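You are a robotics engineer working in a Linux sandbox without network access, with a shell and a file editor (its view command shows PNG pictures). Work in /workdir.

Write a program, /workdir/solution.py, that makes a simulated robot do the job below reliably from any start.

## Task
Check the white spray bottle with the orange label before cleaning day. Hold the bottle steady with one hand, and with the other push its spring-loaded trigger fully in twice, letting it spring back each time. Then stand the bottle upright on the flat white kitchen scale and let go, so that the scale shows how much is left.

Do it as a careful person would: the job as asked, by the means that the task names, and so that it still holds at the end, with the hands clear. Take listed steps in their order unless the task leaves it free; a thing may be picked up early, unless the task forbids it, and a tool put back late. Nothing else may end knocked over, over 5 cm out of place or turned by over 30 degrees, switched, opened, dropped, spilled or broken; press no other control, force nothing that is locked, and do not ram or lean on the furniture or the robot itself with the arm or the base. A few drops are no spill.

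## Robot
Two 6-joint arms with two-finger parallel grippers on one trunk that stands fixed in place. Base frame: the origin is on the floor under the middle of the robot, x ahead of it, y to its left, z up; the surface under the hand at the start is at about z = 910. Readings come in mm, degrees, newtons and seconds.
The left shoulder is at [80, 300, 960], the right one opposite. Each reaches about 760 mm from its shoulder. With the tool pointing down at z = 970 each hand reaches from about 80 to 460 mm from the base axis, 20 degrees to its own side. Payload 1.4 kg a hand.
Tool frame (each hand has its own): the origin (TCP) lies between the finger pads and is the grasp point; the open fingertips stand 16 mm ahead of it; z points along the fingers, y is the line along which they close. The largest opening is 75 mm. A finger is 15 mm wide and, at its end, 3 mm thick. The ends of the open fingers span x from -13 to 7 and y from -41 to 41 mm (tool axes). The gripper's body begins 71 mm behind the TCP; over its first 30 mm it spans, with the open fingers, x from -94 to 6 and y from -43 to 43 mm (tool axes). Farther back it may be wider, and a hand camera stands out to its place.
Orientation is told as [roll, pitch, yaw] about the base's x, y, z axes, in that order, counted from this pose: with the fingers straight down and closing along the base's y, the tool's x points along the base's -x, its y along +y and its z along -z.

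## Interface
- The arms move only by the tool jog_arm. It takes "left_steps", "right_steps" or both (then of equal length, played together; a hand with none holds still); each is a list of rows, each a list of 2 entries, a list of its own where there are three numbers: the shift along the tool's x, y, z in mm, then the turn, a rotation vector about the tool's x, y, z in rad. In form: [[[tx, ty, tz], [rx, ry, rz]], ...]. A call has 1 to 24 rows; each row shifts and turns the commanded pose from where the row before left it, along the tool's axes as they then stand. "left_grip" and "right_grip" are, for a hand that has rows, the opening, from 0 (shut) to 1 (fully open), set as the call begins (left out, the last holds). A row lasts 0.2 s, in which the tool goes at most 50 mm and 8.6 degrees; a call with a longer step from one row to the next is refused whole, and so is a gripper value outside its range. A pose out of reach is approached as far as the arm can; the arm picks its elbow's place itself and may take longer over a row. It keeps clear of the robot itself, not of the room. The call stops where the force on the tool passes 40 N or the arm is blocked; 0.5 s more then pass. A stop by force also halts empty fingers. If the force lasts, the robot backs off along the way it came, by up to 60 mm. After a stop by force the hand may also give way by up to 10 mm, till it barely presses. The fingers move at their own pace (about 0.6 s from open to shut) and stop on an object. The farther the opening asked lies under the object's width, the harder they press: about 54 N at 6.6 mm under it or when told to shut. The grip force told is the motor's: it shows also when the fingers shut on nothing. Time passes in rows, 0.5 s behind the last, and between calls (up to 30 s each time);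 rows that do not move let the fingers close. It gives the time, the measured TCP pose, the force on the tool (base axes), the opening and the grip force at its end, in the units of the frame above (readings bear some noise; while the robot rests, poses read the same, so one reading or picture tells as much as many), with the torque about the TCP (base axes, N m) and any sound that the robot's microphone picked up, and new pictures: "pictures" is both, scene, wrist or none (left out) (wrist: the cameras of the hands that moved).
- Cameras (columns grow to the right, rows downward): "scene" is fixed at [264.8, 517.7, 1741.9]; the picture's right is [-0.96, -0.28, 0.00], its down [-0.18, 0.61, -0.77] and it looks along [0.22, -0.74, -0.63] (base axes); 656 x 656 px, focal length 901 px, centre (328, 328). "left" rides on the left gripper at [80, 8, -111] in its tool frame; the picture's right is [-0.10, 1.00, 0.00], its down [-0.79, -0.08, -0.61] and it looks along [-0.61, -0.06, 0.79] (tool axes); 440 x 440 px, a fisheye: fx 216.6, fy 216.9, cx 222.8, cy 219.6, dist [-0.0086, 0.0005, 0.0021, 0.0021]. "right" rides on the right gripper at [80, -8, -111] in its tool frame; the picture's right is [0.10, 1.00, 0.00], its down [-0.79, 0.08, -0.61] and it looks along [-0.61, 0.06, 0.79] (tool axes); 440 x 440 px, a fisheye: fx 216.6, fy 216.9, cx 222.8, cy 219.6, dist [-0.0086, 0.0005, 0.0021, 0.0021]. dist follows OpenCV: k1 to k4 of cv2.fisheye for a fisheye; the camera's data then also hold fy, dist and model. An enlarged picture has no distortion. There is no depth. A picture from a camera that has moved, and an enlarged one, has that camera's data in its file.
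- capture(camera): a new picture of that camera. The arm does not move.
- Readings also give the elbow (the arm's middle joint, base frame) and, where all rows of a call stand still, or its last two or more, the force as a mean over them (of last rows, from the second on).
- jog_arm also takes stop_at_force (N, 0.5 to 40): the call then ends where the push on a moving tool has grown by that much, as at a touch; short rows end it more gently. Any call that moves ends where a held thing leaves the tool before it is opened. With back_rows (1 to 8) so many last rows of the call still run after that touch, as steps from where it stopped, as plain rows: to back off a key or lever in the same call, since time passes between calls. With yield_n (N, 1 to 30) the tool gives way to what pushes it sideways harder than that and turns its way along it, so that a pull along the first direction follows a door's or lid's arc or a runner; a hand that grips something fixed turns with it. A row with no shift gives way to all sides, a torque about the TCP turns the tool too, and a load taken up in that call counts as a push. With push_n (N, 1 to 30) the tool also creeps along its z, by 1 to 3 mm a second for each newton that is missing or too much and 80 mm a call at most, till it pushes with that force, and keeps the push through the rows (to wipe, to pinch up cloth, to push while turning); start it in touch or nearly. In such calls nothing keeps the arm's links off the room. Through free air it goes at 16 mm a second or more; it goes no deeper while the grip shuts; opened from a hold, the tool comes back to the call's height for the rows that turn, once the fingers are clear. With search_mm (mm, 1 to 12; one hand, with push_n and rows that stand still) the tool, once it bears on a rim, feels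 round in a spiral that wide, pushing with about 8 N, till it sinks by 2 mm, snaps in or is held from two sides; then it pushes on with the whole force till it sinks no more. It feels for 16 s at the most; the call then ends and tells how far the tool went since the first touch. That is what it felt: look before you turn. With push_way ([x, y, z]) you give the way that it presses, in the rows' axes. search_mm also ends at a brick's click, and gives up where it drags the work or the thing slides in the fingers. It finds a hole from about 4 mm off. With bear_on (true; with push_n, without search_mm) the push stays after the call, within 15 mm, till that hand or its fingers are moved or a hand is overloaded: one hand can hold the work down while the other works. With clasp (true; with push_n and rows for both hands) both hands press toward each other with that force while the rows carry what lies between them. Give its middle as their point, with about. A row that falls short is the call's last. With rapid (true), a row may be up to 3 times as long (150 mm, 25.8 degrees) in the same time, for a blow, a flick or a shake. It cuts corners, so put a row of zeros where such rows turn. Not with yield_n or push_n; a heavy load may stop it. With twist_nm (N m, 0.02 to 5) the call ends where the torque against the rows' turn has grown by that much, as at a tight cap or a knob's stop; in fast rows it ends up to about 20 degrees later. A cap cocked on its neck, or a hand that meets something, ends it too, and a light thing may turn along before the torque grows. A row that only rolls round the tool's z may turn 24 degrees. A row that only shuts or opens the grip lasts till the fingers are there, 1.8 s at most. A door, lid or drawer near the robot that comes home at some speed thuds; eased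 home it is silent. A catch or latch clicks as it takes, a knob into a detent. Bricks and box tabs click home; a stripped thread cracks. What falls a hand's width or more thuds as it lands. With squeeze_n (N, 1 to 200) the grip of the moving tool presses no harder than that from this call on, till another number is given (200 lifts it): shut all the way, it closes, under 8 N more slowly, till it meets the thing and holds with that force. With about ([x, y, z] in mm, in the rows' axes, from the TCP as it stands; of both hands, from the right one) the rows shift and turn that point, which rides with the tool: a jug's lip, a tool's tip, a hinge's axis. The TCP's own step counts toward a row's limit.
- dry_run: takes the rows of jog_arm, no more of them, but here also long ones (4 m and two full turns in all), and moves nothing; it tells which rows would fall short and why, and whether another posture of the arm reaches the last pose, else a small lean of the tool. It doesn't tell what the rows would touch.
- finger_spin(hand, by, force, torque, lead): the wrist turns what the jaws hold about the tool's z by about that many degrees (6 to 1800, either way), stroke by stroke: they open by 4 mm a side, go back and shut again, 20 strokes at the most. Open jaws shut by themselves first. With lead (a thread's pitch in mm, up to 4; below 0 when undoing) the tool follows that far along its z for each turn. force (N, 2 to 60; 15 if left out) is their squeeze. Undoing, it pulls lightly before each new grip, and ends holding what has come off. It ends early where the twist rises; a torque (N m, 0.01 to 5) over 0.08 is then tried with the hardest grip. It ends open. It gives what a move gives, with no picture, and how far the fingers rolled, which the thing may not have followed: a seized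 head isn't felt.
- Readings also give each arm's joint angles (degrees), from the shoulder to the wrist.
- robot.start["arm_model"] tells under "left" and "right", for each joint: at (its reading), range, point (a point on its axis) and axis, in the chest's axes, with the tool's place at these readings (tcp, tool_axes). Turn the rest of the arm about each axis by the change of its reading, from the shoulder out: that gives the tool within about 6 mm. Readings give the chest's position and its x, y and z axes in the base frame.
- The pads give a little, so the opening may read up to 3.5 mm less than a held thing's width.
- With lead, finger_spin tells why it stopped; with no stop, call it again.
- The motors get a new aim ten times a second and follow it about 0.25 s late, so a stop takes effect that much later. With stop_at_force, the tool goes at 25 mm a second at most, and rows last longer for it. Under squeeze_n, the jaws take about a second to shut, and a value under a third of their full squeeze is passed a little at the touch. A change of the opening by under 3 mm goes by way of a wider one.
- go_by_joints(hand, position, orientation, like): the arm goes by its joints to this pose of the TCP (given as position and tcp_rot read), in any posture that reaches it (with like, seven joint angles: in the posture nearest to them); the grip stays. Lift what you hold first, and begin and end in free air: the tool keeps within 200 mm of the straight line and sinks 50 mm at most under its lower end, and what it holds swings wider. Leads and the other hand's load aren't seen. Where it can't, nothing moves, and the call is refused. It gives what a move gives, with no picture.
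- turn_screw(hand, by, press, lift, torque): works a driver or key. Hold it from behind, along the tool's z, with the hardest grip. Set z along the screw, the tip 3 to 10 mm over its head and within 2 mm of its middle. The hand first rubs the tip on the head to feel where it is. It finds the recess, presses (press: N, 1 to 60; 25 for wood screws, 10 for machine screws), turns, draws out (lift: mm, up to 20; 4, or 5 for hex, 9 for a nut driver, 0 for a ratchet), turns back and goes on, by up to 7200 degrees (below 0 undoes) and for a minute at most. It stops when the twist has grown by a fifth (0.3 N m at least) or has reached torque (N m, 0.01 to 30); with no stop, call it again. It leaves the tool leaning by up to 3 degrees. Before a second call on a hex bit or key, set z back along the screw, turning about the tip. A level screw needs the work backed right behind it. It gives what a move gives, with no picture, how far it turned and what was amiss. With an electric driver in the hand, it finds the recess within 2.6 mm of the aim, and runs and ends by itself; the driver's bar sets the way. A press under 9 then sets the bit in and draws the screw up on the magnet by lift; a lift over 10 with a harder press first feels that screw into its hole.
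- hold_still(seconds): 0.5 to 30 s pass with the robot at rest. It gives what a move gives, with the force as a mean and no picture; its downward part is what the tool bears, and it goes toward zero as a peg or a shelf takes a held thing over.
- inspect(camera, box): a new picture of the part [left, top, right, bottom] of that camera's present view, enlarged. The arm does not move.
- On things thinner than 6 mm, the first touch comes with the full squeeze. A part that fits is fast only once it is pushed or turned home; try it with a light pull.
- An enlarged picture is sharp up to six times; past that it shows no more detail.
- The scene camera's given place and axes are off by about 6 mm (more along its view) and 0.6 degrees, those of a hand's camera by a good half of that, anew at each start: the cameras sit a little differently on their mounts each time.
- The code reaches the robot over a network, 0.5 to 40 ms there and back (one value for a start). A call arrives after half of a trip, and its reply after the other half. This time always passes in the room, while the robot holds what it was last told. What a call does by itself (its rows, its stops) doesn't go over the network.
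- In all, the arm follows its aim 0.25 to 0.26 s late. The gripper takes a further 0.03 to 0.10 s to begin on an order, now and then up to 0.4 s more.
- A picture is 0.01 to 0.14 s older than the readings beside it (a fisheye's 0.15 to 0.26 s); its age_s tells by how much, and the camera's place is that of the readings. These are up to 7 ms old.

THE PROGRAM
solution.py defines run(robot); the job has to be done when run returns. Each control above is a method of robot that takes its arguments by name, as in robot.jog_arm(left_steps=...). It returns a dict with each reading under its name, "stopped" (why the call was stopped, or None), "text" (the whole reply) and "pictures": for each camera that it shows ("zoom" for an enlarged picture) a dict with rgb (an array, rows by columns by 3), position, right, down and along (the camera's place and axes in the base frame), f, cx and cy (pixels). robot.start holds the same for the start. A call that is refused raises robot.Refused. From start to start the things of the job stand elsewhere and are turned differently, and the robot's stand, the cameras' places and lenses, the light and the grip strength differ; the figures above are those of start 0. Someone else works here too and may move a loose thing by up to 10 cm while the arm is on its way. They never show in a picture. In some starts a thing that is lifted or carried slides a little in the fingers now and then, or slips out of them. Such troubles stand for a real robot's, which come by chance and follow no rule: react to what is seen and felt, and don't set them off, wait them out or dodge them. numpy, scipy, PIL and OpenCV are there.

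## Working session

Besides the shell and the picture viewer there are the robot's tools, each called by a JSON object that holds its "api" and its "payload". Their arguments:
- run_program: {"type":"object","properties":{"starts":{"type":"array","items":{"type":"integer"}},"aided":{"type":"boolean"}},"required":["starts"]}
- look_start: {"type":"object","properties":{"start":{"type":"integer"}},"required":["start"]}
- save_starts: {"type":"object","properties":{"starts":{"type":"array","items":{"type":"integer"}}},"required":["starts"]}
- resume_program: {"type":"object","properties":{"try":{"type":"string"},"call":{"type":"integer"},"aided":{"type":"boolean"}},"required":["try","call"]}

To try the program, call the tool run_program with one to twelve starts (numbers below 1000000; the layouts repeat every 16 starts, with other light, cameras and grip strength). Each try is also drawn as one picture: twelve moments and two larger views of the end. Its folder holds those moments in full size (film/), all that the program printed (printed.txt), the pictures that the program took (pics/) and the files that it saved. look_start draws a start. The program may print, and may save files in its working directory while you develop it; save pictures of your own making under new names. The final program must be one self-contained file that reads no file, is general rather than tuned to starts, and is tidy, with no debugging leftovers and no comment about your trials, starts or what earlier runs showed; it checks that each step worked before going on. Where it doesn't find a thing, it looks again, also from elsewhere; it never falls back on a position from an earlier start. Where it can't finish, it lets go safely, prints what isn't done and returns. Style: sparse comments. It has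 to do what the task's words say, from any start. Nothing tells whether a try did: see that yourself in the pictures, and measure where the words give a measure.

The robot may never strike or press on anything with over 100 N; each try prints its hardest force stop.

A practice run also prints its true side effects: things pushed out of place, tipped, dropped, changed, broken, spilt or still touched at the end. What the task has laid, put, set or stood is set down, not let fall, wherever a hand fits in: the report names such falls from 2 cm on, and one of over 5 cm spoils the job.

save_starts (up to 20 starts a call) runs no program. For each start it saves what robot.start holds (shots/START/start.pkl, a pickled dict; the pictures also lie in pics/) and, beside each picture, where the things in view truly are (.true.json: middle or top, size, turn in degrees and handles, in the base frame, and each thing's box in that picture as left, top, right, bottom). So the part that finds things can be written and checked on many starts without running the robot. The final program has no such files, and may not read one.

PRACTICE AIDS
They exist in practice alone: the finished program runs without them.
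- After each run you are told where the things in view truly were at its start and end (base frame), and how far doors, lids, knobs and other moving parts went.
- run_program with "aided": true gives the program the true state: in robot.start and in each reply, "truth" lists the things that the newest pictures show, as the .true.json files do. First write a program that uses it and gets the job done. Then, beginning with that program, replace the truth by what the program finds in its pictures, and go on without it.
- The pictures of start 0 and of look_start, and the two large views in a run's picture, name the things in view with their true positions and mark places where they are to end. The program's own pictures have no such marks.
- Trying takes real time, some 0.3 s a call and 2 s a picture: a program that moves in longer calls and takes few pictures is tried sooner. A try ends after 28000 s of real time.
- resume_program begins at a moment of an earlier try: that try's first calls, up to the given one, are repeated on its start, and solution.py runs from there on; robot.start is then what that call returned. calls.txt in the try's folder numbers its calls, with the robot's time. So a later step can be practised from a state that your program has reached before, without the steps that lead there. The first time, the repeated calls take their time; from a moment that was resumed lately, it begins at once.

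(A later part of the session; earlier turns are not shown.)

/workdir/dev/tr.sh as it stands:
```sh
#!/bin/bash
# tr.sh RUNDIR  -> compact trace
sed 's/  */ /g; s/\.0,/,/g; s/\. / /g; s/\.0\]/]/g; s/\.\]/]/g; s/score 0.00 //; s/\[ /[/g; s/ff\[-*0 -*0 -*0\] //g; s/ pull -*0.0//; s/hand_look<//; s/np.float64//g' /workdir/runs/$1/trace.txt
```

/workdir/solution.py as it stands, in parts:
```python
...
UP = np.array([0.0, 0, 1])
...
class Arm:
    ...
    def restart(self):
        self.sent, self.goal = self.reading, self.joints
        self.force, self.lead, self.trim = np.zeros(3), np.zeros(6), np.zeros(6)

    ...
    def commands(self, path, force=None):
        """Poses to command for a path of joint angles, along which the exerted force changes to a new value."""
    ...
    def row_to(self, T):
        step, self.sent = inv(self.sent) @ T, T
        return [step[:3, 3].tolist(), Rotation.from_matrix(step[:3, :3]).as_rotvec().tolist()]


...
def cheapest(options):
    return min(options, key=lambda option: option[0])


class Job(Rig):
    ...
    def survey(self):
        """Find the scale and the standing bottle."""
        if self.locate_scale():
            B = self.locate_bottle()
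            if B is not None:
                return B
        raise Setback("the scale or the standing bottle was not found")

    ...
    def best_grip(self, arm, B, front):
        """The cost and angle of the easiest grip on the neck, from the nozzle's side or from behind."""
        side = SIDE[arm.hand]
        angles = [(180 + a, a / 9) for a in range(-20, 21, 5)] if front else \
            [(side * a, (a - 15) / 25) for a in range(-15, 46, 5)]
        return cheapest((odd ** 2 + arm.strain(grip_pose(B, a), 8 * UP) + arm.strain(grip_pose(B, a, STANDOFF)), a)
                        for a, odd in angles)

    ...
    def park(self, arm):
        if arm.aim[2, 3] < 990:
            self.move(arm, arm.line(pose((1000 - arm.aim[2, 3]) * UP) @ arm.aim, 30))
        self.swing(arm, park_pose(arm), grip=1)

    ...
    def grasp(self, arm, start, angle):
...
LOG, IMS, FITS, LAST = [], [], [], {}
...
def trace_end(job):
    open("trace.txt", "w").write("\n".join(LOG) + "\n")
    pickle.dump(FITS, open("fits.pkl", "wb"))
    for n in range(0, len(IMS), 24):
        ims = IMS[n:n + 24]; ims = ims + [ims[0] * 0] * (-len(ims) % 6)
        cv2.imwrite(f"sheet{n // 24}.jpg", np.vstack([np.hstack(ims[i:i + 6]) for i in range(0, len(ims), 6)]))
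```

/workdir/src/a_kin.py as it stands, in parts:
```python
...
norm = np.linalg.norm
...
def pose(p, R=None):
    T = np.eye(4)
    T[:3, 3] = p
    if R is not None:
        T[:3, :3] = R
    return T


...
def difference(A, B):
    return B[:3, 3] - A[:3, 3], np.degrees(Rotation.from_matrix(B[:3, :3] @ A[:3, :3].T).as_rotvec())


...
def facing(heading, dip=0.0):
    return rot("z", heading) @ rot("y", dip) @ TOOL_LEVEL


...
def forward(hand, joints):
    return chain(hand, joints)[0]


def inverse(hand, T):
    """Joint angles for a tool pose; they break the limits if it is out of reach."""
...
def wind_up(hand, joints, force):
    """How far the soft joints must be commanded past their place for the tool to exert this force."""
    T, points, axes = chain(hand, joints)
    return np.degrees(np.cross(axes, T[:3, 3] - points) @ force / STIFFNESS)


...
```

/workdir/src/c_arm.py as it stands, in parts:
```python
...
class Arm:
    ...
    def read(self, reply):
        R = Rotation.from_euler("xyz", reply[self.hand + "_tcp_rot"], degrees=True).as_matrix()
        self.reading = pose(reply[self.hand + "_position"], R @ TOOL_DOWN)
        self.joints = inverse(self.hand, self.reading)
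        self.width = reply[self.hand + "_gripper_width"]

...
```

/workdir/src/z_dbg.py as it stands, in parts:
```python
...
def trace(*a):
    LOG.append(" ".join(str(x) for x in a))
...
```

{"api": "run_program", "payload": {"starts": [0,2,4,8,13,15], "aided": true}}

```text
start 0: the program ran to its end; ended at 95 s after 78 calls; force stops 0; side effects: spray is still touched; picture: runs/016_start0/film.png
truly, at the start (base frame, mm): spray bottle middle [589.0, -2.0, 1045.0], turned 98.0 degrees; spray bottle trigger middle [595.0, -39.0, 1135.0], turned to -0.0 degrees (shut 0.0, open 20.0); kitchen scale pan top [528.0, -248.0, 928.0], turned -90.0 degrees; kitchen scale middle [510.0, -248.0, 919.0], turned -90.0 degrees; kitchen scale tare button middle [424.0, -303.0, 929.0], slid to -0.0 (shut 0.0, open 2.0); laundry detergent middle [810.0, -330.0, 1051.0], turned -98.0 degrees; measuring jug middle [750.0, -78.0, 982.0], turned -120.0 degrees; lid middle [810.0, -330.0, 1176.0], turned -98.0 degrees; washing machine soap drawer middle [475.0, 44.0, 770.0], slid to 0.0 (shut 0.0, open 200.0)
truly, at the end (base frame, mm): spray bottle middle [572.0, -12.0, 1045.0], turned 72.0 degrees; spray bottle trigger middle [561.0, -47.0, 1135.0], turned to -0.0 degrees (shut 0.0, open 20.0); kitchen scale pan top [528.0, -248.0, 928.0], turned -90.0 degrees; measuring jug middle [750.0, -78.0, 982.0], turned -120.0 degrees; kitchen scale middle [510.0, -248.0, 919.0], turned -90.0 degrees; washer inlet tap middle [873.0, -50.0, 1227.0], turned to 90.0 degrees (shut 0.0, open 90.0); bare soap bar middle [850.0, 102.0, 924.0], turned -180.0 degrees; washing machine soap drawer middle [475.0, 44.0, 770.0], slid to 0.0 (shut 0.0, open 200.0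); kitchen scale tare button middle [424.0, -303.0, 929.0], slid to -0.0 (shut 0.0, open 2.0); washer mains rocker middle [927.0, 120.0, 1193.0], turned to 7.0 degrees (shut -7.0, open 7.0); laundry detergent middle [810.0, -330.0, 1051.0], turned -98.0 degrees; lid middle [810.0, -330.0, 1176.0], turned -98.0 degrees
truly, parts that move: spray bottle trigger turns from 0 (shut) to 20 (open) degrees: -0 at the start, -0 to 20 on the way, -0 at the end; kitchen scale tare button slides from 0 (shut) to 2 (open) mm: -0 at the start, -0 to -0 on the way, -0 at the end; washing machine soap drawer slides from 0 (shut) to 200 (open) mm: 0 at the start, 0 to 0 on the way, 0 at the end; washer inlet tap turns from 0 (shut) to 90 (open) degrees: 90 at the start, 90 to 90 on the way, 90 at the end; washer mains rocker turns from -7 (shut) to 7 (open) degrees: 7 at the start, 7 to 7 on the way, 7 at the end
the bottle is not where it was

start 2: the program ran to its end; ended at 98 s after 81 calls; force stops 0; side effects: spray is still touched; picture: runs/016_start2/film.png
truly, at the start (base frame, mm): spray bottle middle [590.0, 69.0, 1045.0], turned 90.0 degrees; spray bottle trigger middle [590.0, 33.0, 1135.0], turned to -0.0 degrees (shut 0.0, open 20.0); kitchen scale pan top [555.0, -150.0, 928.0], turned -90.0 degrees; kitchen scale tare button middle [451.0, -205.0, 929.0], slid to -0.0 (shut 0.0, open 2.0); kitchen scale middle [537.0, -150.0, 919.0], turned -90.0 degrees; laundry detergent middle [810.0, -330.0, 1051.0], turned -98.0 degrees; washing machine program dial middle [384.0, -137.0, 776.0], turned to 0.0 degrees (shut 0.0, open 315.0); lid middle [810.0, -330.0, 1176.0], turned -98.0 degrees; washing machine soap drawer middle [475.0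, 44.0, 770.0], slid to 0.0 (shut 0.0, open 200.0); measuring jug middle [777.0, 20.0, 982.0], turned -120.0 degrees
truly, at the end (base frame, mm): spray bottle middle [545.0, -153.0, 1064.0], turned 46.0 degrees; spray bottle trigger middle [523.0, -179.0, 1156.0], turned to -0.0 degrees (shut 0.0, open 20.0); kitchen scale pan top [555.0, -150.0, 928.0], turned -90.0 degrees; kitchen scale middle [537.0, -150.0, 919.0], turned -90.0 degrees; kitchen scale tare button middle [451.0, -205.0, 929.0], slid to -0.0 (shut 0.0, open 2.0); measuring jug middle [777.0, 20.0, 982.0], turned -120.0 degrees; lid middle [810.0, -330.0, 1176.0], turned -98.0 degrees; laundry detergent middle [810.0, -330.0, 1051.0], turned -98.0 degrees; washer inlet tap middle [873.0, -50.0, 1227.0], turned to 90.0 degrees (shut 0.0, open 90.0); washing machine soap drawer middle [475.0, 44.0, 770.0], slid to 0.0 (shut 0.0, open 200.0); washing machine program dial middle [384.0, -137.0, 776.0], turned to 0.0 degrees (shut 0.0, open 315.0)
truly, parts that move: spray bottle trigger turns from 0 (shut) to 20 (open) degrees: -0 at the start, -0 to 20 on the way, -0 at the end; kitchen scale tare button slides from 0 (shut) to 2 (open) mm: -0 at the start, -0 to -0 on the way, -0 at the end; washing machine program dial turns from 0 (shut) to 315 (open) degrees: 0 at the start, 0 to 0 on the way, 0 at the end; washing machine soap drawer slides from 0 (shut) to 200 (open) mm: 0 at the start, 0 to 0 on the way, 0 at the end; washer mains rocker turns from -7 (shut) to 7 (open) degrees: 7 at the start, 7 to 7 on the way, 7 at the end; washer inlet tap turns from 0 (shut) to 90 (open) degrees: 90 at the start, 90 to 90 on the way, 90 at the end
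a move was stopped (stopped in row 7 (right hand): the arm was blocked; the commanded pose is now the measured one)

start 4: the program ran to its end; ended at 24 s after 20 calls; force stops 0; side effects: spray is still touched; picture: runs/016_start4/film.png
truly, at the start (base frame, mm): spray bottle middle [583.0, 139.0, 1045.0], turned -1.0 degrees; spray bottle trigger middle [546.0, 140.0, 1135.0], turned to -0.0 degrees (shut 0.0, open 20.0); kitchen scale pan top [578.0, -155.0, 928.0], turned -90.0 degrees; washing machine power button middle [442.0, -342.0, 760.0], slid to -0.0 (shut 0.0, open 2.0); kitchen scale tare button middle [474.0, -210.0, 929.0], slid to -0.0 (shut 0.0, open 2.0); washing machine program dial middle [434.0, -187.0, 776.0], turned to 0.0 degrees (shut 0.0, open 315.0); washing machine start button middle [442.0, -447.0, 760.0], slid to -0.0 (shut 0.0, open 2.0); kitchen scale middle [560.0, -155.0, 919.0], turned -90.0 degrees; washing machine soap drawer middle [525.0, -6.0, 770.0], slid to 0.0 (shut 0.0, open 200.0)
truly, at the end (base frame, mm): spray bottle middle [577.0, 141.0, 1048.0], turned -2.0 degrees; spray bottle trigger middle [548.0, 138.0, 1141.0], turned to -0.0 degrees (shut 0.0, open 20.0); kitchen scale pan top [578.0, -155.0, 928.0], turned -90.0 degrees; kitchen scale tare button middle [474.0, -210.0, 929.0], slid to -0.0 (shut 0.0, open 2.0); kitchen scale middle [560.0, -155.0, 919.0], turned -90.0 degrees; washing machine power button middle [442.0, -342.0, 760.0], slid to -0.0 (shut 0.0, open 2.0); washing machine program dial middle [434.0, -187.0, 776.0], turned to 0.0 degrees (shut 0.0, open 315.0); measuring jug middle [800.0, 15.0, 982.0], turned -120.0 degrees; washing machine start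 button middle [442.0, -447.0, 760.0], slid to -0.0 (shut 0.0, open 2.0); bare soap bar middle [900.0, 195.0, 924.0], turned -180.0 degrees; washing machine soap drawer middle [525.0, -6.0, 770.0], slid to 0.0 (shut 0.0, open 200.0); washer inlet tap middle [923.0, -100.0, 1227.0], turned to 90.0 degrees (shut 0.0, open 90.0)
truly, parts that move: spray bottle trigger turns from 0 (shut) to 20 (open) degrees: -0 at the start, -0 to -0 on the way, -0 at the end; washing machine power button slides from 0 (shut) to 2 (open) mm: -0 at the start, -0 to -0 on the way, -0 at the end; kitchen scale tare button slides from 0 (shut) to 2 (open) mm: -0 at the start, -0 to -0 on the way, -0 at the end; washing machine program dial turns from 0 (shut) to 315 (open) degrees: 0 at the start, 0 to 0 on the way, 0 at the end; washing machine start button slides from 0 (shut) to 2 (open) mm: -0 at the start, -0 to -0 on the way, -0 at the end; washing machine soap drawer slides from 0 (shut) to 200 (open) mm: 0 at the start, 0 to 0 on the way, 0 at the end; washer mains rocker turns from -7 (shut) to 7 (open) degrees: 7 at the start, 7 to 7 on the way, 7 at the end; washer inlet tap turns from 0 (shut) to 90 (open) degrees: 90 at the start, 90 to 90 on the way, 90 at the end
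a move was stopped (stopped in row 11 (left hand): the arm was blocked; the commanded pose is now the measured one)

start 8: the program ran to its end; ended at 103 s after 79 calls; force stops 0; side effects: spray is still touched; picture: runs/016_start8/film.png
truly, at the start (base frame, mm): spray bottle middle [555.0, 180.0, 1045.0], turned 137.0 degrees; spray bottle trigger middle [582.0, 155.0, 1135.0], turned to -0.0 degrees (shut 0.0, open 20.0); kitchen scale pan top [578.0, -138.0, 928.0], turned -90.0 degrees; washing machine power button middle [442.0, -342.0, 760.0], slid to -0.0 (shut 0.0, open 2.0); washing machine program dial middle [434.0, -187.0, 776.0], turned to 0.0 degrees (shut 0.0, open 315.0); kitchen scale tare button middle [474.0, -193.0, 929.0], slid to -0.0 (shut 0.0, open 2.0); washing machine start button middle [442.0, -447.0, 760.0], slid to -0.0 (shut 0.0, open 2.0); kitchen scale middle [560.0, -138.0, 919.0], turned -90.0 degrees; washing machine soap drawer middle [525.0, -6.0, 770.0], slid to 0.0 (shut 0.0, open 200.0)
truly, at the end (base frame, mm): spray bottle middle [560.0, 44.0, 1047.0], turned 92.0 degrees; spray bottle trigger middle [569.0, 11.0, 1138.0], turned to -0.0 degrees (shut 0.0, open 20.0); kitchen scale pan top [578.0, -138.0, 928.0], turned -90.0 degrees; kitchen scale middle [560.0, -138.0, 919.0], turned -90.0 degrees; measuring jug middle [800.0, 32.0, 982.0], turned -120.0 degrees; kitchen scale tare button middle [474.0, -193.0, 929.0], slid to -0.0 (shut 0.0, open 2.0); washing machine soap drawer middle [525.0, -6.0, 770.0], slid to 0.0 (shut 0.0, open 200.0); washer inlet tap middle [923.0, -100.0, 1227.0], turned to 90.0 degrees (shut 0.0, open 90.0); bare soap bar middle [900.0, 212.0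, 926.0], turned 180.0 degrees; washing machine program dial middle [434.0, -187.0, 776.0], turned to 0.0 degrees (shut 0.0, open 315.0); washer mains rocker middle [977.0, 70.0, 1193.0], turned to 7.0 degrees (shut -7.0, open 7.0)
truly, parts that move: spray bottle trigger turns from 0 (shut) to 20 (open) degrees: -0 at the start, -0 to 20 on the way, -0 at the end; washing machine power button slides from 0 (shut) to 2 (open) mm: -0 at the start, -0 to -0 on the way, -0 at the end; washing machine program dial turns from 0 (shut) to 315 (open) degrees: 0 at the start, 0 to 0 on the way, 0 at the end; kitchen scale tare button slides from 0 (shut) to 2 (open) mm: -0 at the start, -0 to -0 on the way, -0 at the end; washing machine start button slides from 0 (shut) to 2 (open) mm: -0 at the start, -0 to -0 on the way, -0 at the end; washing machine soap drawer slides from 0 (shut) to 200 (open) mm: 0 at the start, 0 to 0 on the way, 0 at the end; tap spout turns from 0 (shut) to 60 (open) degrees: 0 at the start, 0 to 0 on the way, 0 at the end; washer mains rocker turns from -7 (shut) to 7 (open) degrees: 7 at the start, 7 to 7 on the way, 7 at the end
a move was stopped (stopped in row 11 (right hand): the arm was blocked; the commanded pose is now the measured one)

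start 13: the program ran to its end; ended at 26 s after 21 calls; force stops 0; side effects: spray is still touched; picture: runs/016_start13/film.png
truly, at the start (base frame, mm): spray bottle middle [583.0, 35.0, 1045.0], turned 35.0 degrees; spray bottle trigger middle [553.0, 13.0, 1135.0], turned to -0.0 degrees (shut 0.0, open 20.0); kitchen scale pan top [578.0, -256.0, 928.0], turned -90.0 degrees; kitchen scale tare button middle [474.0, -311.0, 929.0], slid to -0.0 (shut 0.0, open 2.0); washing machine power button middle [442.0, -292.0, 760.0], slid to -0.0 (shut 0.0, open 2.0); washing machine start button middle [442.0, -397.0, 760.0], slid to -0.0 (shut 0.0, open 2.0); washing machine program dial middle [434.0, -137.0, 776.0], turned to 0.0 degrees (shut 0.0, open 315.0); kitchen scale middle [560.0, -256.0, 919.0], turned -90.0 degrees; washing machine soap drawer middle [525.0, 44.0, 770.0], slid to 0.0 (shut 0.0, open 200.0)
truly, at the end (base frame, mm): spray bottle middle [576.0, 31.0, 1050.0], turned 35.0 degrees; spray bottle trigger middle [559.0, 18.0, 1145.0], turned to -0.0 degrees (shut 0.0, open 20.0); kitchen scale pan top [578.0, -256.0, 928.0], turned -90.0 degrees; measuring jug middle [800.0, -87.0, 982.0], turned -120.0 degrees; washing machine soap drawer middle [525.0, 44.0, 770.0], slid to 0.0 (shut 0.0, open 200.0); kitchen scale middle [560.0, -256.0, 919.0], turned -90.0 degrees; bare soap bar middle [900.0, 94.0, 924.0], turned -180.0 degrees; washer inlet tap middle [923.0, -50.0, 1227.0], turned to 90.0 degrees (shut 0.0, open 90.0); washing machine program dial middle [434.0, -137.0, 776.0], turned to 0.0 degrees (shut 0.0, open 315.0); washer mains rocker middle [977.0, 120.0, 1193.0], turned to 7.0 degrees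 (shut -7.0, open 7.0)
truly, parts that move: spray bottle trigger turns from 0 (shut) to 20 (open) degrees: -0 at the start, -0 to -0 on the way, -0 at the end; kitchen scale tare button slides from 0 (shut) to 2 (open) mm: -0 at the start, -0 to -0 on the way, -0 at the end; washing machine power button slides from 0 (shut) to 2 (open) mm: -0 at the start, -0 to -0 on the way, -0 at the end; washing machine start button slides from 0 (shut) to 2 (open) mm: -0 at the start, -0 to -0 on the way, -0 at the end; washing machine program dial turns from 0 (shut) to 315 (open) degrees: 0 at the start, 0 to 0 on the way, 0 at the end; washing machine soap drawer slides from 0 (shut) to 200 (open) mm: 0 at the start, 0 to 0 on the way, 0 at the end; washer inlet tap turns from 0 (shut) to 90 (open) degrees: 90 at the start, 90 to 90 on the way, 90 at the end; washer mains rocker turns from -7 (shut) to 7 (open) degrees: 7 at the start, 7 to 7 on the way, 7 at the end
a move was stopped (stopped in row 11 (right hand): the arm was blocked; the commanded pose is now the measured one)

start 15: the program ran to its end; ended at 27 s after 24 calls; force stops 0; side effects: spray is still touched; picture: runs/016_start15/film.png
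truly, at the start (base frame, mm): spray bottle middle [690.0, 41.0, 1045.0], turned -94.0 degrees; spray bottle trigger middle [693.0, 78.0, 1135.0], turned to -0.0 degrees (shut 0.0, open 20.0); kitchen scale pan top [617.0, -150.0, 928.0], turned -90.0 degrees; washing machine power button middle [442.0, -292.0, 760.0], slid to -0.0 (shut 0.0, open 2.0); washing machine start button middle [442.0, -397.0, 760.0], slid to -0.0 (shut 0.0, open 2.0); kitchen scale tare button middle [513.0, -205.0, 929.0], slid to -0.0 (shut 0.0, open 2.0); washing machine program dial middle [434.0, -137.0, 776.0], turned to 0.0 degrees (shut 0.0, open 315.0); kitchen scale middle [599.0, -150.0, 919.0], turned -90.0 degrees; washing machine soap drawer middle [525.0, 44.0, 770.0], slid to 0.0 (shut 0.0, open 200.0)
truly, at the end (base frame, mm): spray bottle middle [686.0, 39.0, 1047.0], turned -96.0 degrees; spray bottle trigger middle [698.0, 79.0, 1135.0], turned to -0.0 degrees (shut 0.0, open 20.0); kitchen scale pan top [617.0, -150.0, 928.0], turned -90.0 degrees; measuring jug middle [840.0, 20.0, 982.0], turned -120.0 degrees; kitchen scale middle [599.0, -150.0, 919.0], turned -90.0 degrees; washer inlet tap middle [923.0, -50.0, 1227.0], turned to 90.0 degrees (shut 0.0, open 90.0); washer mains rocker middle [977.0, 120.0, 1193.0], turned to 7.0 degrees (shut -7.0, open 7.0); kitchen scale tare button middle [513.0, -205.0, 929.0], slid to -0.0 (shut 0.0, open 2.0); washing machine soap drawer middle [525.0, 44.0, 770.0], slid to 0.0 (shut 0.0, open 200.0); laundry detergent middle [860.0, -330.0, 1051.0], turned -98.0 degrees; lid middle [860.0, -330.0, 1176.0], turned -98.0 degrees; washing machine program dial middle [434.0, -137.0, 776.0], turned to 0.0 degrees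 (shut 0.0, open 315.0)
truly, parts that move: spray bottle trigger turns from 0 (shut) to 20 (open) degrees: -0 at the start, -0 to -0 on the way, -0 at the end; washing machine power button slides from 0 (shut) to 2 (open) mm: -0 at the start, -0 to -0 on the way, -0 at the end; washing machine start button slides from 0 (shut) to 2 (open) mm: -0 at the start, -0 to -0 on the way, -0 at the end; kitchen scale tare button slides from 0 (shut) to 2 (open) mm: -0 at the start, -0 to -0 on the way, -0 at the end; washing machine program dial turns from 0 (shut) to 315 (open) degrees: 0 at the start, 0 to 0 on the way, 0 at the end; washing machine soap drawer slides from 0 (shut) to 200 (open) mm: 0 at the start, 0 to 0 on the way, 0 at the end; washer inlet tap turns from 0 (shut) to 90 (open) degrees: 90 at the start, 90 to 90 on the way, 90 at the end; washer mains rocker turns from -7 (shut) to 7 (open) degrees: 7 at the start, 7 to 7 on the way, 7 at the end
a move was stopped (stopped in row 11 (right hand): the arm was blocked; the commanded pose is now the measured one)
```

```bash
cd /workdir && for s in 0 2 4 8 13 15; do echo == $s; dev/tr.sh 016_start$s | grep -E 'lift|bear|carry|set_down|!!' | tail -9 | cut -c1-215; done
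```

```text
== 0
21.9 lift<carry l [580 -8 1124] az -62 e[0 -0.2 -1.7][-0.2 0.1 0 ] ff[0 0 8.3] F[-1 0 -12] w29.5 | T [590, -4, 1067] phi -82 tilt 1 foot 932 sc [510, -248]
23.0 lift<carry l [580 -9 1122] az -62 e[0.2 -0.7 8.1][-0.9 -0.8 -0 ] ff[0 0 8.3] F[0 0 -4] w29.5 | T [590, -5, 1066] phi -82 tilt 1 foot 930 sc [510, -248]
25.5 carry<hold_for_pushing l [561 -13 1106] az -90 e[0.4 0.7 4.2][-0.3 -0.2 0.3] ff[0 0 8.3] F[-9 2 -7] w29.5 | T [567, -14, 1052] phi -110 tilt 1 foot 917 sc [510, -248]
26.8 settle<carry l [560 -13 1106] az -90 e[0.2 0.6 4.3][-0.3 -0.4 0.3] ff[0 0 8.3] F[-2 -2 -7] w29.5 | T [567, -14, 1052] phi -110 tilt 1 foot 917 sc [510, -248]
27.7 settle<carry l [560 -15 1106] az -90 e[-0.4 -0.6 3.8][-0.3 -0.5 0.2] ff[0 0 8.3] F[-5 -0 -6] w29.5 | T [567, -14, 1052] phi -110 tilt 1 foot 916 sc [510, -248]
30.8 set_down<hold_for_pushing l [559 -14 1097] az -90 e[-0.7 0.1 8.5][-0.7 -0.8 0.4] F[6 0 2] w29.5 | T [569, -13, 1045] phi -109 tilt 1 foot 910 sc [510, -248]
 !! None ['heard: click']
 !! None ['heard: click']
== 2
 !! None ['heard: click']
 !! None ['heard: click']
86.9 lift<carry r [590 68 1126] az 81 e[2.4 0.9 -1.7][0.3 0.6 -0.4] ff[0 0 8.3] F[-5 -2 -11] w29.9 | T [593, 73, 1067] phi -89 tilt 1 foot 931 sc [537, -150]
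87.9 lift<carry r [590 68 1131] az 81 e[2.4 1 -4.5][0.2 0.8 -0.3] ff[0 0 8.3] F[-5 -3 -11] w29.9 | T [593, 73, 1072] phi -89 tilt 1 foot 936 sc [537, -150]
90.2 carry<weigh r [579 11 1134] az 70 e[1.2 0.5 -1.3][0.1 -0.4 -0.1] ff[0 0 8.3] F[8 4 -6] w29.9 | T [581, 18, 1075] phi -100 tilt 0 foot 940 sc [537, -150]
92.6 carry<weigh r [570 -45 1136] az 59 e[1.4 0.2 0.1][-0 -0.2 -0.2] ff[0 0 8.3] F[7 1 -8] w29.9 | T [572, -38, 1078] phi -112 tilt 0 foot 943 sc [537, -150]
94.9 carry<weigh r [560 -103 1132] az 48 e[1.4 -0.5 0.7][-0 -0.4 0.1] ff[0 0 8.3] F[5 1 -7] w29.9 | T [561, -97, 1075] phi -123 tilt 0 foot 940 sc [537, -150]
97.7 carry<weigh r [547 -158 1117] az 36 e[-0 1.4 -11.4][-0.5 2.2 0.2] ff[0 0 8.3] F[-0 -0 -0] w29.9 | T [545, -153, 1064] phi -134 tilt 2 foot 927 sc [537, -150]
 !! stopped in row 7 (right hand): the arm was blocked; the commanded pose is now the measured one ['stops so far: 1', 'stopped in row 7 (right hand): the arm was blocked; the commanded pose is now the measured one'
== 4
24.4 lift<carry l [571 139 1105] az 3 e[-0.3 -0.1 -24.6][2.1 4.1 0 ] ff[0 0 8.3] F[-0 0 -0] w32.0 | T [577, 141, 1048] phi 178 tilt 5 foot 908 sc [560, -155]
 !! stopped in row 11 (left hand): the arm was blocked; the commanded pose is now the measured one ['stops so far: 1', 'stopped in row 11 (left hand): the arm was blocked; the commanded pose is now the measured one'
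== 8
27.8 lift<carry l [546 188 1116] az -44 e[1 1.2 5.3][0.2 -0.9 0.4] ff[0 0 8.3] F[0 -1 -6] w29.4 | T [555, 183, 1059] phi -42 tilt 2 foot 922 sc [560, -138]
30.4 carry<hold_for_pushing l [553 124 1117] az -66 e[0.6 -1 1 ][-0.2 0.3 0.3] ff[0 0 8.3] F[-5 -0 -7] w29.4 | T [564, 116, 1061] phi -64 tilt 1 foot 925 sc [560, -138]
32.7 carry<hold_for_pushing l [562 62 1116] az -89 e[1.9 -0.9 5.7][-1.1 0.3 0.8] ff[0 0 8.3] F[-5 -2 -6] w29.4 | T [571, 50, 1063] phi -88 tilt 2 foot 927 sc [560, -138]
33.6 bear<carry l [561 62 1111] az -90 e[0.4 -0.3 0.8][-0.1 0.2 -0.2] ff[0 0 7.6] F[-6 -2 -7] w29.4 | T [569, 51, 1059] phi -89 tilt 1 foot 923 sc [560, -138]
36.9 set_down<hold_for_pushing l [560 62 1097] az -90 e[-1 -0.2 -4.7][1.2 2.6 -0.8] F[4 1 0] w29.6 | T [565, 49, 1046] phi -90 tilt 3 foot 909 sc [560, -138]
 !! None ['heard: click']
 !! None ['heard: click']
103.2 lift<carry r [557 54 1102] az 82 e[0.9 0.5 -25.9][-1.5 4 0.6] ff[0 0 7.6] F[-1 -1 -2] w32.1 | T [560, 44, 1047] phi -88 tilt 5 foot 908 sc [560, -138]
 !! stopped in row 11 (right hand): the arm was blocked; the commanded pose is now the measured one ['stops so far: 1', 'stopped in row 11 (right hand): the arm was blocked; the commanded pose is now the measured on
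== 13
25.6 lift<carry r [590 35 1105] az 35 e[0.6 -0.3 -21.5][-2 3.1 0 ] ff[0 0 8.3] F[-3 -1 -1] w29.4 | T [576, 31, 1050] phi -145 tilt 9 foot 908 sc [560, -256]
 !! stopped in row 11 (right hand): the arm was blocked; the commanded pose is now the measured one ['stops so far: 1', 'stopped in row 11 (right hand): the arm was blocked; the commanded pose is now the measured on
== 15
27.0 lift<carry r [686 48 1102] az 52 e[-0.4 0.5 -25.7][-2.1 4.7 0.2] ff[0 0 8.3] F[-2 -1 -1] w29.6 | T [686, 39, 1047] phi 84 tilt 6 foot 908 sc [599, -150]
 !! stopped in row 11 (right hand): the arm was blocked; the commanded pose is now the measured one ['stops so far: 1', 'stopped in row 11 (right hand): the arm was blocked; the commanded pose is now the measured on
```

```bash
cd /workdir && cat dev/t8.py; grep -h -A0 'stopped in row' runs/016_start2/trace.txt | cut -c1-600; tail -3 runs/016_start2/calls.txt | cut -c1-700
```

```text
import re,glob
exec(open('src/a_kin.py').read());np.set_printoptions(precision=1,suppress=True,linewidth=200)
V=lambda s:np.array(s.split(),float)
R=[]
for f in glob.glob('runs/01[123]_*/trace.txt'):
    L=open(f).read().splitlines()+['']
    for l,n in zip(L,L[1:]):
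        for m in re.finditer(r' ([lr]) \[(.*?)\] az (\S+) e\[(.*?)\]\[(.*?)\] ff\[(.*?)\] F\[(.*?)\]',l):
            h='left' if m[1]=='l' else 'right';ff=V(m[6])
            if not ff.any():continue
            b='blocked' in n and h in n
            T=pose(V(m[2]),facing(float(m[3]),-10));G=pose(-V(m[4]))@T
            q=inverse(h,G);w=wind_up(h,q,ff);d,r=difference(T,forward(h,q+w))
            R.append((norm(d),f"{'B' if b else ' '} {f[5:16]} {l.split()[1][:8]:8} {h[0]} d {norm(d):.0f} r {norm(r):.1f} {w} foot {re.search('foot (...)',l)[1]} Fz {V(m[7])[2]} |F| {norm(V(m[7])):.0f}"))
for r in sorted(R)[::-1]:
    if r[0]>60 and (int(r[1].split('foot ')[1][:3])<916 or 'set' in r[1]):print(r[1])
  !! stopped in row 7 (right hand): the arm was blocked; the commanded pose is now the measured one ['stops so far: 1', 'stopped in row 7 (right hand): the arm was blocked; the commanded pose is now the measured one']
79 94.9 s jog_arm
80 94.9 s inspect
81 97.7 s jog_arm
```

```bash
cd /workdir && cat > dev/t8.py <<'E'
import re,glob,sys
exec(open('src/a_kin.py').read());np.set_printoptions(precision=1,suppress=True,linewidth=200)
V=lambda s:np.array(s.split(),float)
R=[]
for f in glob.glob('runs/01[1236]_*/trace.txt'):
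    L=open(f).read().splitlines()+['']
    for l,n in zip(L,L[1:]):
        for m in re.finditer(r' ([lr]) \[(.*?)\] az (\S+) e\[(.*?)\]\[(.*?)\] ff\[(.*?)\] F\[(.*?)\]',l):
            h='left' if m[1]=='l' else 'right';ff=V(m[6])
            if not ff.any():continue
            b='blocked' in n and h in n
            T=pose(V(m[2]),facing(float(m[3]),-10));G=pose(-V(m[4]))@T
            q=inverse(h,G);w=wind_up(h,q,ff);d,r=difference(T,forward(h,q+w))
            R.append((norm(d),f"{'B' if b else ' '} {f[5:16]} {l.split()[1][:5]:5} {h[0]} d {norm(d):.0f} dz {d[2]:.0f} ez {V(m[4])[2]:.0f} r {norm(r):.0f} {w.round().astype(int)} ft {re.search('foot (...)',l)[1]} F {norm(V(m[7])):.0f}"))
last=None
for r in sorted(R)[::-1]:
    key=r[1][:22]
    if r[0]>92 and (key!=last) or r[1][0]=='B':print(re.sub(' +',' ',r[1]))
    last=key
E
python dev/t8.py | head -80
```

```text
B 011_start6/ press r d 176 dz -63 ez 0 r 32 [11 2 2 6 17 4] ft 910 F 3
B 016_start15 lift< r d 140 dz 138 ez -26 r 17 [ 0 -4 -3 -11 -1 0] ft 908 F 2
B 016_start13 lift< r d 134 dz 132 ez -22 r 18 [ 0 -4 -3 -12 0 0] ft 908 F 3
 011_start6/ press r d 128 dz -51 ez -0 r 25 [ 9 2 2 5 14 3] ft 910 F 19
B 016_start4/ lift< l d 115 dz 114 ez -25 r 16 [ 0 -3 -3 -11 -1 0] ft 908 F 0
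B 013_start15 lift< r d 107 dz 106 ez -10 r 15 [ 0 -3 -2 -9 -1 0] ft 909 F 2
B 013_start0/ lift< l d 105 dz 104 ez -13 r 16 [ 0 -4 -3 -10 1 0] ft 909 F 1
 011_start6/ press r d 102 dz -42 ez 0 r 20 [ 7 2 1 4 11 3] ft 910 F 17
B 016_start2/ carry r d 98 dz 97 ez -11 r 16 [ 0 -3 -3 -11 -1 0] ft 927 F 0
 012_start6/ press r d 95 dz -40 ez 1 r 18 [ 6 1 1 4 10 2] ft 910 F 14
 013_start0/ bear< l d 94 dz 93 ez -2 r 16 [ 0 -4 -3 -10 1 0] ft 915 F 11
B 013_start13 lift< r d 93 dz 92 ez 1 r 15 [ 0 -3 -2 -10 0 0] ft 910 F 2
B 016_start8/ lift< r d 93 dz 92 ez -26 r 12 [ 0 -3 -2 -7 -2 0] ft 908 F 2
 012_start6/ press r d 93 dz -40 ez 1 r 18 [ 6 1 1 4 10 2] ft 910 F 14
 013_start0/ bear< l d 93 dz 92 ez -6 r 15 [ 0 -3 -3 -9 1 0] ft 911 F 12
 013_start15 lift< r d 92 dz 91 ez 4 r 15 [ 0 -3 -2 -9 -1 0] ft 910 F 14
B 013_start4/ bear< l d 91 dz 90 ez -11 r 15 [ 0 -3 -2 -9 -1 0] ft 909 F 2
B 013_start8/ lift< r d 84 dz 84 ez -11 r 13 [ 0 -3 -2 -7 -2 0] ft 909 F 1
B 013_start2/ set_d r d 83 dz 82 ez -1 r 15 [ 0 -3 -3 -10 -1 0] ft 928 F 1
```

```bash
cd /workdir && cat > dev/e7.py <<'E'

def run(robot):
    try: run2(robot)
    finally: trace_end(0)

def run2(robot):
    job = Job(robot)
    for arm in job.arms: job.park(arm)
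    B = job.survey(); arm = job.right
    job.grasp(arm, B, cheapest(job.best_grip(arm, B, f) for f in (False, True))[1])
    q = arm.goal
    LOG.clear()
    def go(f, n, rest=0, **kw):
        cmds = arm.commands([q] * n, f * UP); p0 = arm.reading[:3, 3].copy()
        t = job.robot.jog_arm(right_steps=[arm.row_to(c) for c in cmds] + [[[0,0,0],[0,0,0]]] * rest, **kw); arm.read(t)
        st = t["stopped"]
        text = f"{f:.1f}:{norm(cmds[-1][:3, 3] - (p0 if st else arm.reading[:3, 3])):.0f}/{norm(t['right_contact_force']):.0f}" + ("B" if st else "")
        if st:
            arm.restart(); arm.goal = q
            t = job.robot.jog_arm(right_steps=[arm.row_to(c) for c in arm.commands([q] * 2)]); arm.read(t)
        return text, st
    def zero():
        t = job.robot.jog_arm(right_steps=[arm.row_to(c) for c in arm.commands([q] * 8, np.zeros(3))]); arm.read(t)
    give = norm(forward("right", q + wind_up("right", q, UP))[:3, 3] - forward("right", q)[:3, 3])
    for sign, n, rest, kw in ((-1, 2, 0, {}), (-1, 2, 0, {}), (-1, 1, 0, {}), (-1, 2, 6, {}), (-1, 8, 0, {}), (1, 2, 0, {}), (1, 2, 0, {}), (1, 2, 6, {})):
        out = []
        go(sign * 50 / give, 3)
        for lag in range(60, 150, 5):
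            if sign > 0 and lag / give > 8.5: break
            text, st = go(sign * lag / give, n, rest, **kw)
            out.append(text)
            if st: break
        else: st = None
        if not st: zero()
        trace(sign, n, rest, " ".join(out))
E
cat src/*.py dev/e7.py > solution.py
```

```text
(no output)
```

{"api": "run_program", "payload": {"starts": [13,2], "aided": true}}

```text
start 13: the program ran to its end; ended at 121 s after 97 calls; force stops 0; side effects: spray is still touched; picture: runs/017_start13/film.png
truly, at the start (base frame, mm): spray bottle middle [583.0, 35.0, 1045.0], turned 35.0 degrees; spray bottle trigger middle [553.0, 13.0, 1135.0], turned to -0.0 degrees (shut 0.0, open 20.0); kitchen scale pan top [578.0, -256.0, 928.0], turned -90.0 degrees; kitchen scale tare button middle [474.0, -311.0, 929.0], slid to -0.0 (shut 0.0, open 2.0); washing machine power button middle [442.0, -292.0, 760.0], slid to -0.0 (shut 0.0, open 2.0); washing machine start button middle [442.0, -397.0, 760.0], slid to -0.0 (shut 0.0, open 2.0); washing machine program dial middle [434.0, -137.0, 776.0], turned to 0.0 degrees (shut 0.0, open 315.0); kitchen scale middle [560.0, -256.0, 919.0], turned -90.0 degrees; washing machine soap drawer middle [525.0, 44.0, 770.0], slid to 0.0 (shut 0.0, open 200.0)
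truly, at the end (base frame, mm): spray bottle middle [582.0, 33.0, 1045.0], turned 35.0 degrees; spray bottle trigger middle [552.0, 12.0, 1135.0], turned to -0.0 degrees (shut 0.0, open 20.0); kitchen scale pan top [578.0, -256.0, 928.0], turned -90.0 degrees; measuring jug middle [800.0, -87.0, 982.0], turned -120.0 degrees; washing machine soap drawer middle [525.0, 44.0, 770.0], slid to 0.0 (shut 0.0, open 200.0); kitchen scale middle [560.0, -256.0, 919.0], turned -90.0 degrees; bare soap bar middle [900.0, 94.0, 924.0], turned -180.0 degrees; washer inlet tap middle [923.0, -50.0, 1227.0], turned to 90.0 degrees (shut 0.0, open 90.0); washing machine program dial middle [434.0, -137.0, 776.0], turned to 0.0 degrees (shut 0.0, open 315.0); washer mains rocker middle [977.0, 120.0, 1193.0], turned to 7.0 degrees (shut -7.0, open 7.0)
truly, parts that move: spray bottle trigger turns from 0 (shut) to 20 (open) degrees: -0 at the start, -0 to -0 on the way, -0 at the end; kitchen scale tare button slides from 0 (shut) to 2 (open) mm: -0 at the start, -0 to -0 on the way, -0 at the end; washing machine power button slides from 0 (shut) to 2 (open) mm: -0 at the start, -0 to -0 on the way, -0 at the end; washing machine start button slides from 0 (shut) to 2 (open) mm: -0 at the start, -0 to -0 on the way, -0 at the end; washing machine program dial turns from 0 (shut) to 315 (open) degrees: 0 at the start, 0 to 0 on the way, 0 at the end; washing machine soap drawer slides from 0 (shut) to 200 (open) mm: 0 at the start, 0 to 0 on the way, 0 at the end; washer inlet tap turns from 0 (shut) to 90 (open) degrees: 90 at the start, 90 to 90 on the way, 90 at the end; washer mains rocker turns from -7 (shut) to 7 (open) degrees: 7 at the start, 7 to 7 on the way, 7 at the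 end

start 2: the program ran to its end; ended at 139 s after 102 calls; force stops 0; side effects: spray is still touched; picture: runs/017_start2/film.png
truly, at the start (base frame, mm): spray bottle middle [590.0, 69.0, 1045.0], turned 90.0 degrees; spray bottle trigger middle [590.0, 33.0, 1135.0], turned to -0.0 degrees (shut 0.0, open 20.0); kitchen scale pan top [555.0, -150.0, 928.0], turned -90.0 degrees; kitchen scale tare button middle [451.0, -205.0, 929.0], slid to -0.0 (shut 0.0, open 2.0); kitchen scale middle [537.0, -150.0, 919.0], turned -90.0 degrees; laundry detergent middle [810.0, -330.0, 1051.0], turned -98.0 degrees; washing machine program dial middle [384.0, -137.0, 776.0], turned to 0.0 degrees (shut 0.0, open 315.0); lid middle [810.0, -330.0, 1176.0], turned -98.0 degrees; washing machine soap drawer middle [475.0, 44.0, 770.0], slid to 0.0 (shut 0.0, open 200.0); measuring jug middle [777.0, 20.0, 982.0], turned -120.0 degrees
truly, at the end (base frame, mm): spray bottle middle [586.0, 71.0, 1045.0], turned 91.0 degrees; spray bottle trigger middle [587.0, 35.0, 1135.0], turned to -0.0 degrees (shut 0.0, open 20.0); kitchen scale pan top [555.0, -150.0, 928.0], turned -90.0 degrees; measuring jug middle [777.0, 20.0, 982.0], turned -120.0 degrees; kitchen scale middle [537.0, -150.0, 919.0], turned -90.0 degrees; washer inlet tap middle [873.0, -50.0, 1227.0], turned to 90.0 degrees (shut 0.0, open 90.0); washing machine soap drawer middle [475.0, 44.0, 770.0], slid to 0.0 (shut 0.0, open 200.0); kitchen scale tare button middle [451.0, -205.0, 929.0], slid to -0.0 (shut 0.0, open 2.0); washer mains rocker middle [927.0, 120.0, 1193.0], turned to 7.0 degrees (shut -7.0, open 7.0); bare soap bar middle [877.0, 200.0, 924.0], turned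 180.0 degrees; washing machine program dial middle [384.0, -137.0, 776.0], turned to 0.0 degrees (shut 0.0, open 315.0)
truly, parts that move: spray bottle trigger turns from 0 (shut) to 20 (open) degrees: -0 at the start, -0 to -0 on the way, -0 at the end; kitchen scale tare button slides from 0 (shut) to 2 (open) mm: -0 at the start, -0 to -0 on the way, -0 at the end; washing machine program dial turns from 0 (shut) to 315 (open) degrees: 0 at the start, 0 to 0 on the way, 0 at the end; washing machine soap drawer slides from 0 (shut) to 200 (open) mm: 0 at the start, 0 to 0 on the way, 0 at the end; washer inlet tap turns from 0 (shut) to 90 (open) degrees: 90 at the start, 90 to 90 on the way, 90 at the end; washer mains rocker turns from -7 (shut) to 7 (open) degrees: 7 at the start, 7 to 7 on the way, 7 at the end
```

```bash
cd /workdir && cat runs/017_start13/trace.txt runs/017_start2/trace.txt
```

```text
-1 2 0 -4.5:47/4 -4.9:52/5 -5.3:56/5 -5.6:61/5 -6.0:66/5 -6.4:71/5 -6.8:75/4 -7.1:80/6 -7.5:84/7 -7.9:89/8 -8.3:94/2B
-1 2 0 -4.5:55/7 -4.9:60/4 -5.3:64/7 -5.6:69/6 -6.0:74/4 -6.4:78/6 -6.8:83/5 -7.1:88/8 -7.5:93/2B
-1 1 0 -4.5:55/4 -4.9:59/5 -5.3:64/5 -5.6:69/6 -6.0:74/8 -6.4:78/7 -6.8:83/7 -7.1:88/8 -7.5:93/8 -7.9:98/2B
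-1 2 6 -4.5:55/5 -4.9:60/5 -5.3:64/7 -5.6:69/6 -6.0:74/5 -6.4:78/6 -6.8:83/6 -7.1:88/7 -7.5:93/2B
-1 8 0 -4.5:55/6 -4.9:59/5 -5.3:64/3 -5.6:69/7 -6.0:74/5 -6.4:79/8 -6.8:83/7 -7.1:88/10 -7.5:92/9 -7.9:97/10 -8.3:102/1B
1 2 0 4.5:60/3 4.9:65/4 5.3:70/1B
1 2 0 4.5:60/4 4.9:65/1B
1 2 6 4.5:60/0B
-1 2 0 -6.3:58/6 -6.8:63/8 -7.3:68/8 -7.9:72/9 -8.4:77/9 -8.9:81/9 -9.4:86/9 -10.0:90/10 -10.5:95/9 -11.0:99/10 -11.5:103/13 -12.1:108/1B
-1 2 0 -6.3:56/5 -6.8:60/11 -7.3:64/8 -7.9:69/8 -8.4:73/9 -8.9:78/11 -9.4:83/10 -10.0:87/10 -10.5:91/13 -11.0:96/1B
-1 1 0 -6.3:55/6 -6.8:60/7 -7.3:64/8 -7.9:69/8 -8.4:73/10 -8.9:78/11 -9.4:83/10 -10.0:87/11 -10.5:92/12 -11.0:96/12 -11.5:101/1B
-1 2 6 -6.3:55/7 -6.8:60/8 -7.3:65/8 -7.9:69/8 -8.4:74/9 -8.9:78/11 -9.4:83/9 -10.0:87/10 -10.5:91/11 -11.0:96/12 -11.5:100/1B
-1 8 0 -6.3:56/6 -6.8:60/10 -7.3:65/8 -7.9:69/11 -8.4:74/8 -8.9:78/11 -9.4:83/11 -10.0:87/10 -10.5:91/12 -11.0:96/11 -11.5:101/2B
1 2 0 6.3:59/10 6.8:63/7 7.3:68/9 7.9:73/7 8.4:77/16
1 2 0 6.3:59/4 6.8:63/9 7.3:68/14 7.9:73/9 8.4:78/8
1 2 6 6.3:59/5 6.8:64/6 7.3:68/5 7.9:73/5 8.4:78/7
```

```bash
cd /workdir && python - <<'E'
s=open('dev/e7.py').read()
a=s.index("    for sign, n, rest, kw in"); b=s.index("        out = []")
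s=s[:a]+'''    for sign, n, rest, kw in [(sg, 2, 0, kw) for kw in ({"yield_n": 30}, {"stop_at_force": 40}, {"rapid": True}, {"twist_nm": 5}, {"left_steps": [[[0,0,0],[0,0,0]]] * 2}) for sg in (-1, 1)]:
'''+s[b:]
s=s.replace("range(60, 150, 5)","range(60, 150, 10)").replace('trace(sign, n, rest,','trace(sign, list(kw),')
s=s.replace('''("B" if st else "")''','''(st[14:90] if st else "")''')
open('dev/e7.py','w').write(s)
E
cat src/*.py dev/e7.py > solution.py
```

```text
(no output)
```

{"api": "run_program", "payload": {"starts": [13], "aided": true}}

```text
start 13: the program ran to its end; ended at 86 s after 81 calls; force stops 0; side effects: spray is still touched; picture: runs/018_start13/film.png
truly, at the start (base frame, mm): spray bottle middle [583.0, 35.0, 1045.0], turned 35.0 degrees; spray bottle trigger middle [553.0, 13.0, 1135.0], turned to -0.0 degrees (shut 0.0, open 20.0); kitchen scale pan top [578.0, -256.0, 928.0], turned -90.0 degrees; kitchen scale tare button middle [474.0, -311.0, 929.0], slid to -0.0 (shut 0.0, open 2.0); washing machine power button middle [442.0, -292.0, 760.0], slid to -0.0 (shut 0.0, open 2.0); washing machine start button middle [442.0, -397.0, 760.0], slid to -0.0 (shut 0.0, open 2.0); washing machine program dial middle [434.0, -137.0, 776.0], turned to 0.0 degrees (shut 0.0, open 315.0); kitchen scale middle [560.0, -256.0, 919.0], turned -90.0 degrees; washing machine soap drawer middle [525.0, 44.0, 770.0], slid to 0.0 (shut 0.0, open 200.0)
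truly, at the end (base frame, mm): spray bottle middle [584.0, 35.0, 1045.0], turned 35.0 degrees; spray bottle trigger middle [554.0, 14.0, 1135.0], turned to -0.0 degrees (shut 0.0, open 20.0); kitchen scale pan top [578.0, -256.0, 928.0], turned -90.0 degrees; measuring jug middle [800.0, -87.0, 982.0], turned -120.0 degrees; washing machine soap drawer middle [525.0, 44.0, 770.0], slid to 0.0 (shut 0.0, open 200.0); kitchen scale middle [560.0, -256.0, 919.0], turned -90.0 degrees; bare soap bar middle [900.0, 94.0, 924.0], turned -180.0 degrees; washer inlet tap middle [923.0, -50.0, 1227.0], turned to 90.0 degrees (shut 0.0, open 90.0); washing machine program dial middle [434.0, -137.0, 776.0], turned to 0.0 degrees (shut 0.0, open 315.0); washer mains rocker middle [977.0, 120.0, 1193.0], turned to 7.0 degrees (shut -7.0, open 7.0)
truly, parts that move: spray bottle trigger turns from 0 (shut) to 20 (open) degrees: -0 at the start, -0 to -0 on the way, -0 at the end; kitchen scale tare button slides from 0 (shut) to 2 (open) mm: -0 at the start, -0 to -0 on the way, -0 at the end; washing machine power button slides from 0 (shut) to 2 (open) mm: -0 at the start, -0 to -0 on the way, -0 at the end; washing machine start button slides from 0 (shut) to 2 (open) mm: -0 at the start, -0 to -0 on the way, -0 at the end; washing machine program dial turns from 0 (shut) to 315 (open) degrees: 0 at the start, 0 to 0 on the way, 0 at the end; washing machine soap drawer slides from 0 (shut) to 200 (open) mm: 0 at the start, 0 to 0 on the way, 0 at the end; washer inlet tap turns from 0 (shut) to 90 (open) degrees: 90 at the start, 90 to 90 on the way, 90 at the end; washer mains rocker turns from -7 (shut) to 7 (open) degrees: 7 at the start, 7 to 7 on the way, 7 at the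 end
```

```bash
cd /workdir && cat runs/018_start13/trace.txt
```

```text
-1 ['yield_n'] -4.5:58/8 -5.3:67/7 -6.0:77/8 -6.8:86/7 -7.5:96/9 -8.3:105/1 2 (right hand): the arm was blocked; the commanded pose is now the measured
1 ['yield_n'] 4.5:58/5 5.3:67/6 6.0:77/2 2 (right hand): the arm was blocked; the commanded pose is now the measured
-1 ['stop_at_force'] -4.5:57/3 -5.3:67/6 -6.0:76/6 -6.8:86/7 -7.5:95/6 -8.3:105/1 2 (right hand): the arm was blocked; the commanded pose is now the measured
1 ['stop_at_force'] 4.5:58/5 5.3:68/1 2 (right hand): the arm was blocked; the commanded pose is now the measured
-1 ['rapid'] -4.5:57/6 -5.3:67/6 -6.0:76/3 -6.8:86/5 -7.5:96/1 2 (right hand): the arm was blocked; the commanded pose is now the measured
1 ['rapid'] 4.5:58/5 5.3:68/5 6.0:78/1 2 (right hand): the arm was blocked; the commanded pose is now the measured
-1 ['twist_nm'] -4.5:57/3 -5.3:67/4 -6.0:76/6 -6.8:86/8 -7.5:95/8 -8.3:105/1 2 (right hand): the arm was blocked; the commanded pose is now the measured
1 ['twist_nm'] 4.5:58/5 5.3:68/7 6.0:78/1 2 (right hand): the arm was blocked; the commanded pose is now the measured
-1 ['left_steps'] -4.5:57/3 -5.3:67/4 -6.0:76/5 -6.8:86/8 -7.5:96/0 2 (right hand): the arm was blocked; the commanded pose is now the measured
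1 ['left_steps'] 4.5:58/6 5.3:67/9 6.0:77/2 2 (right hand): the arm was blocked; the commanded pose is now the measured
```

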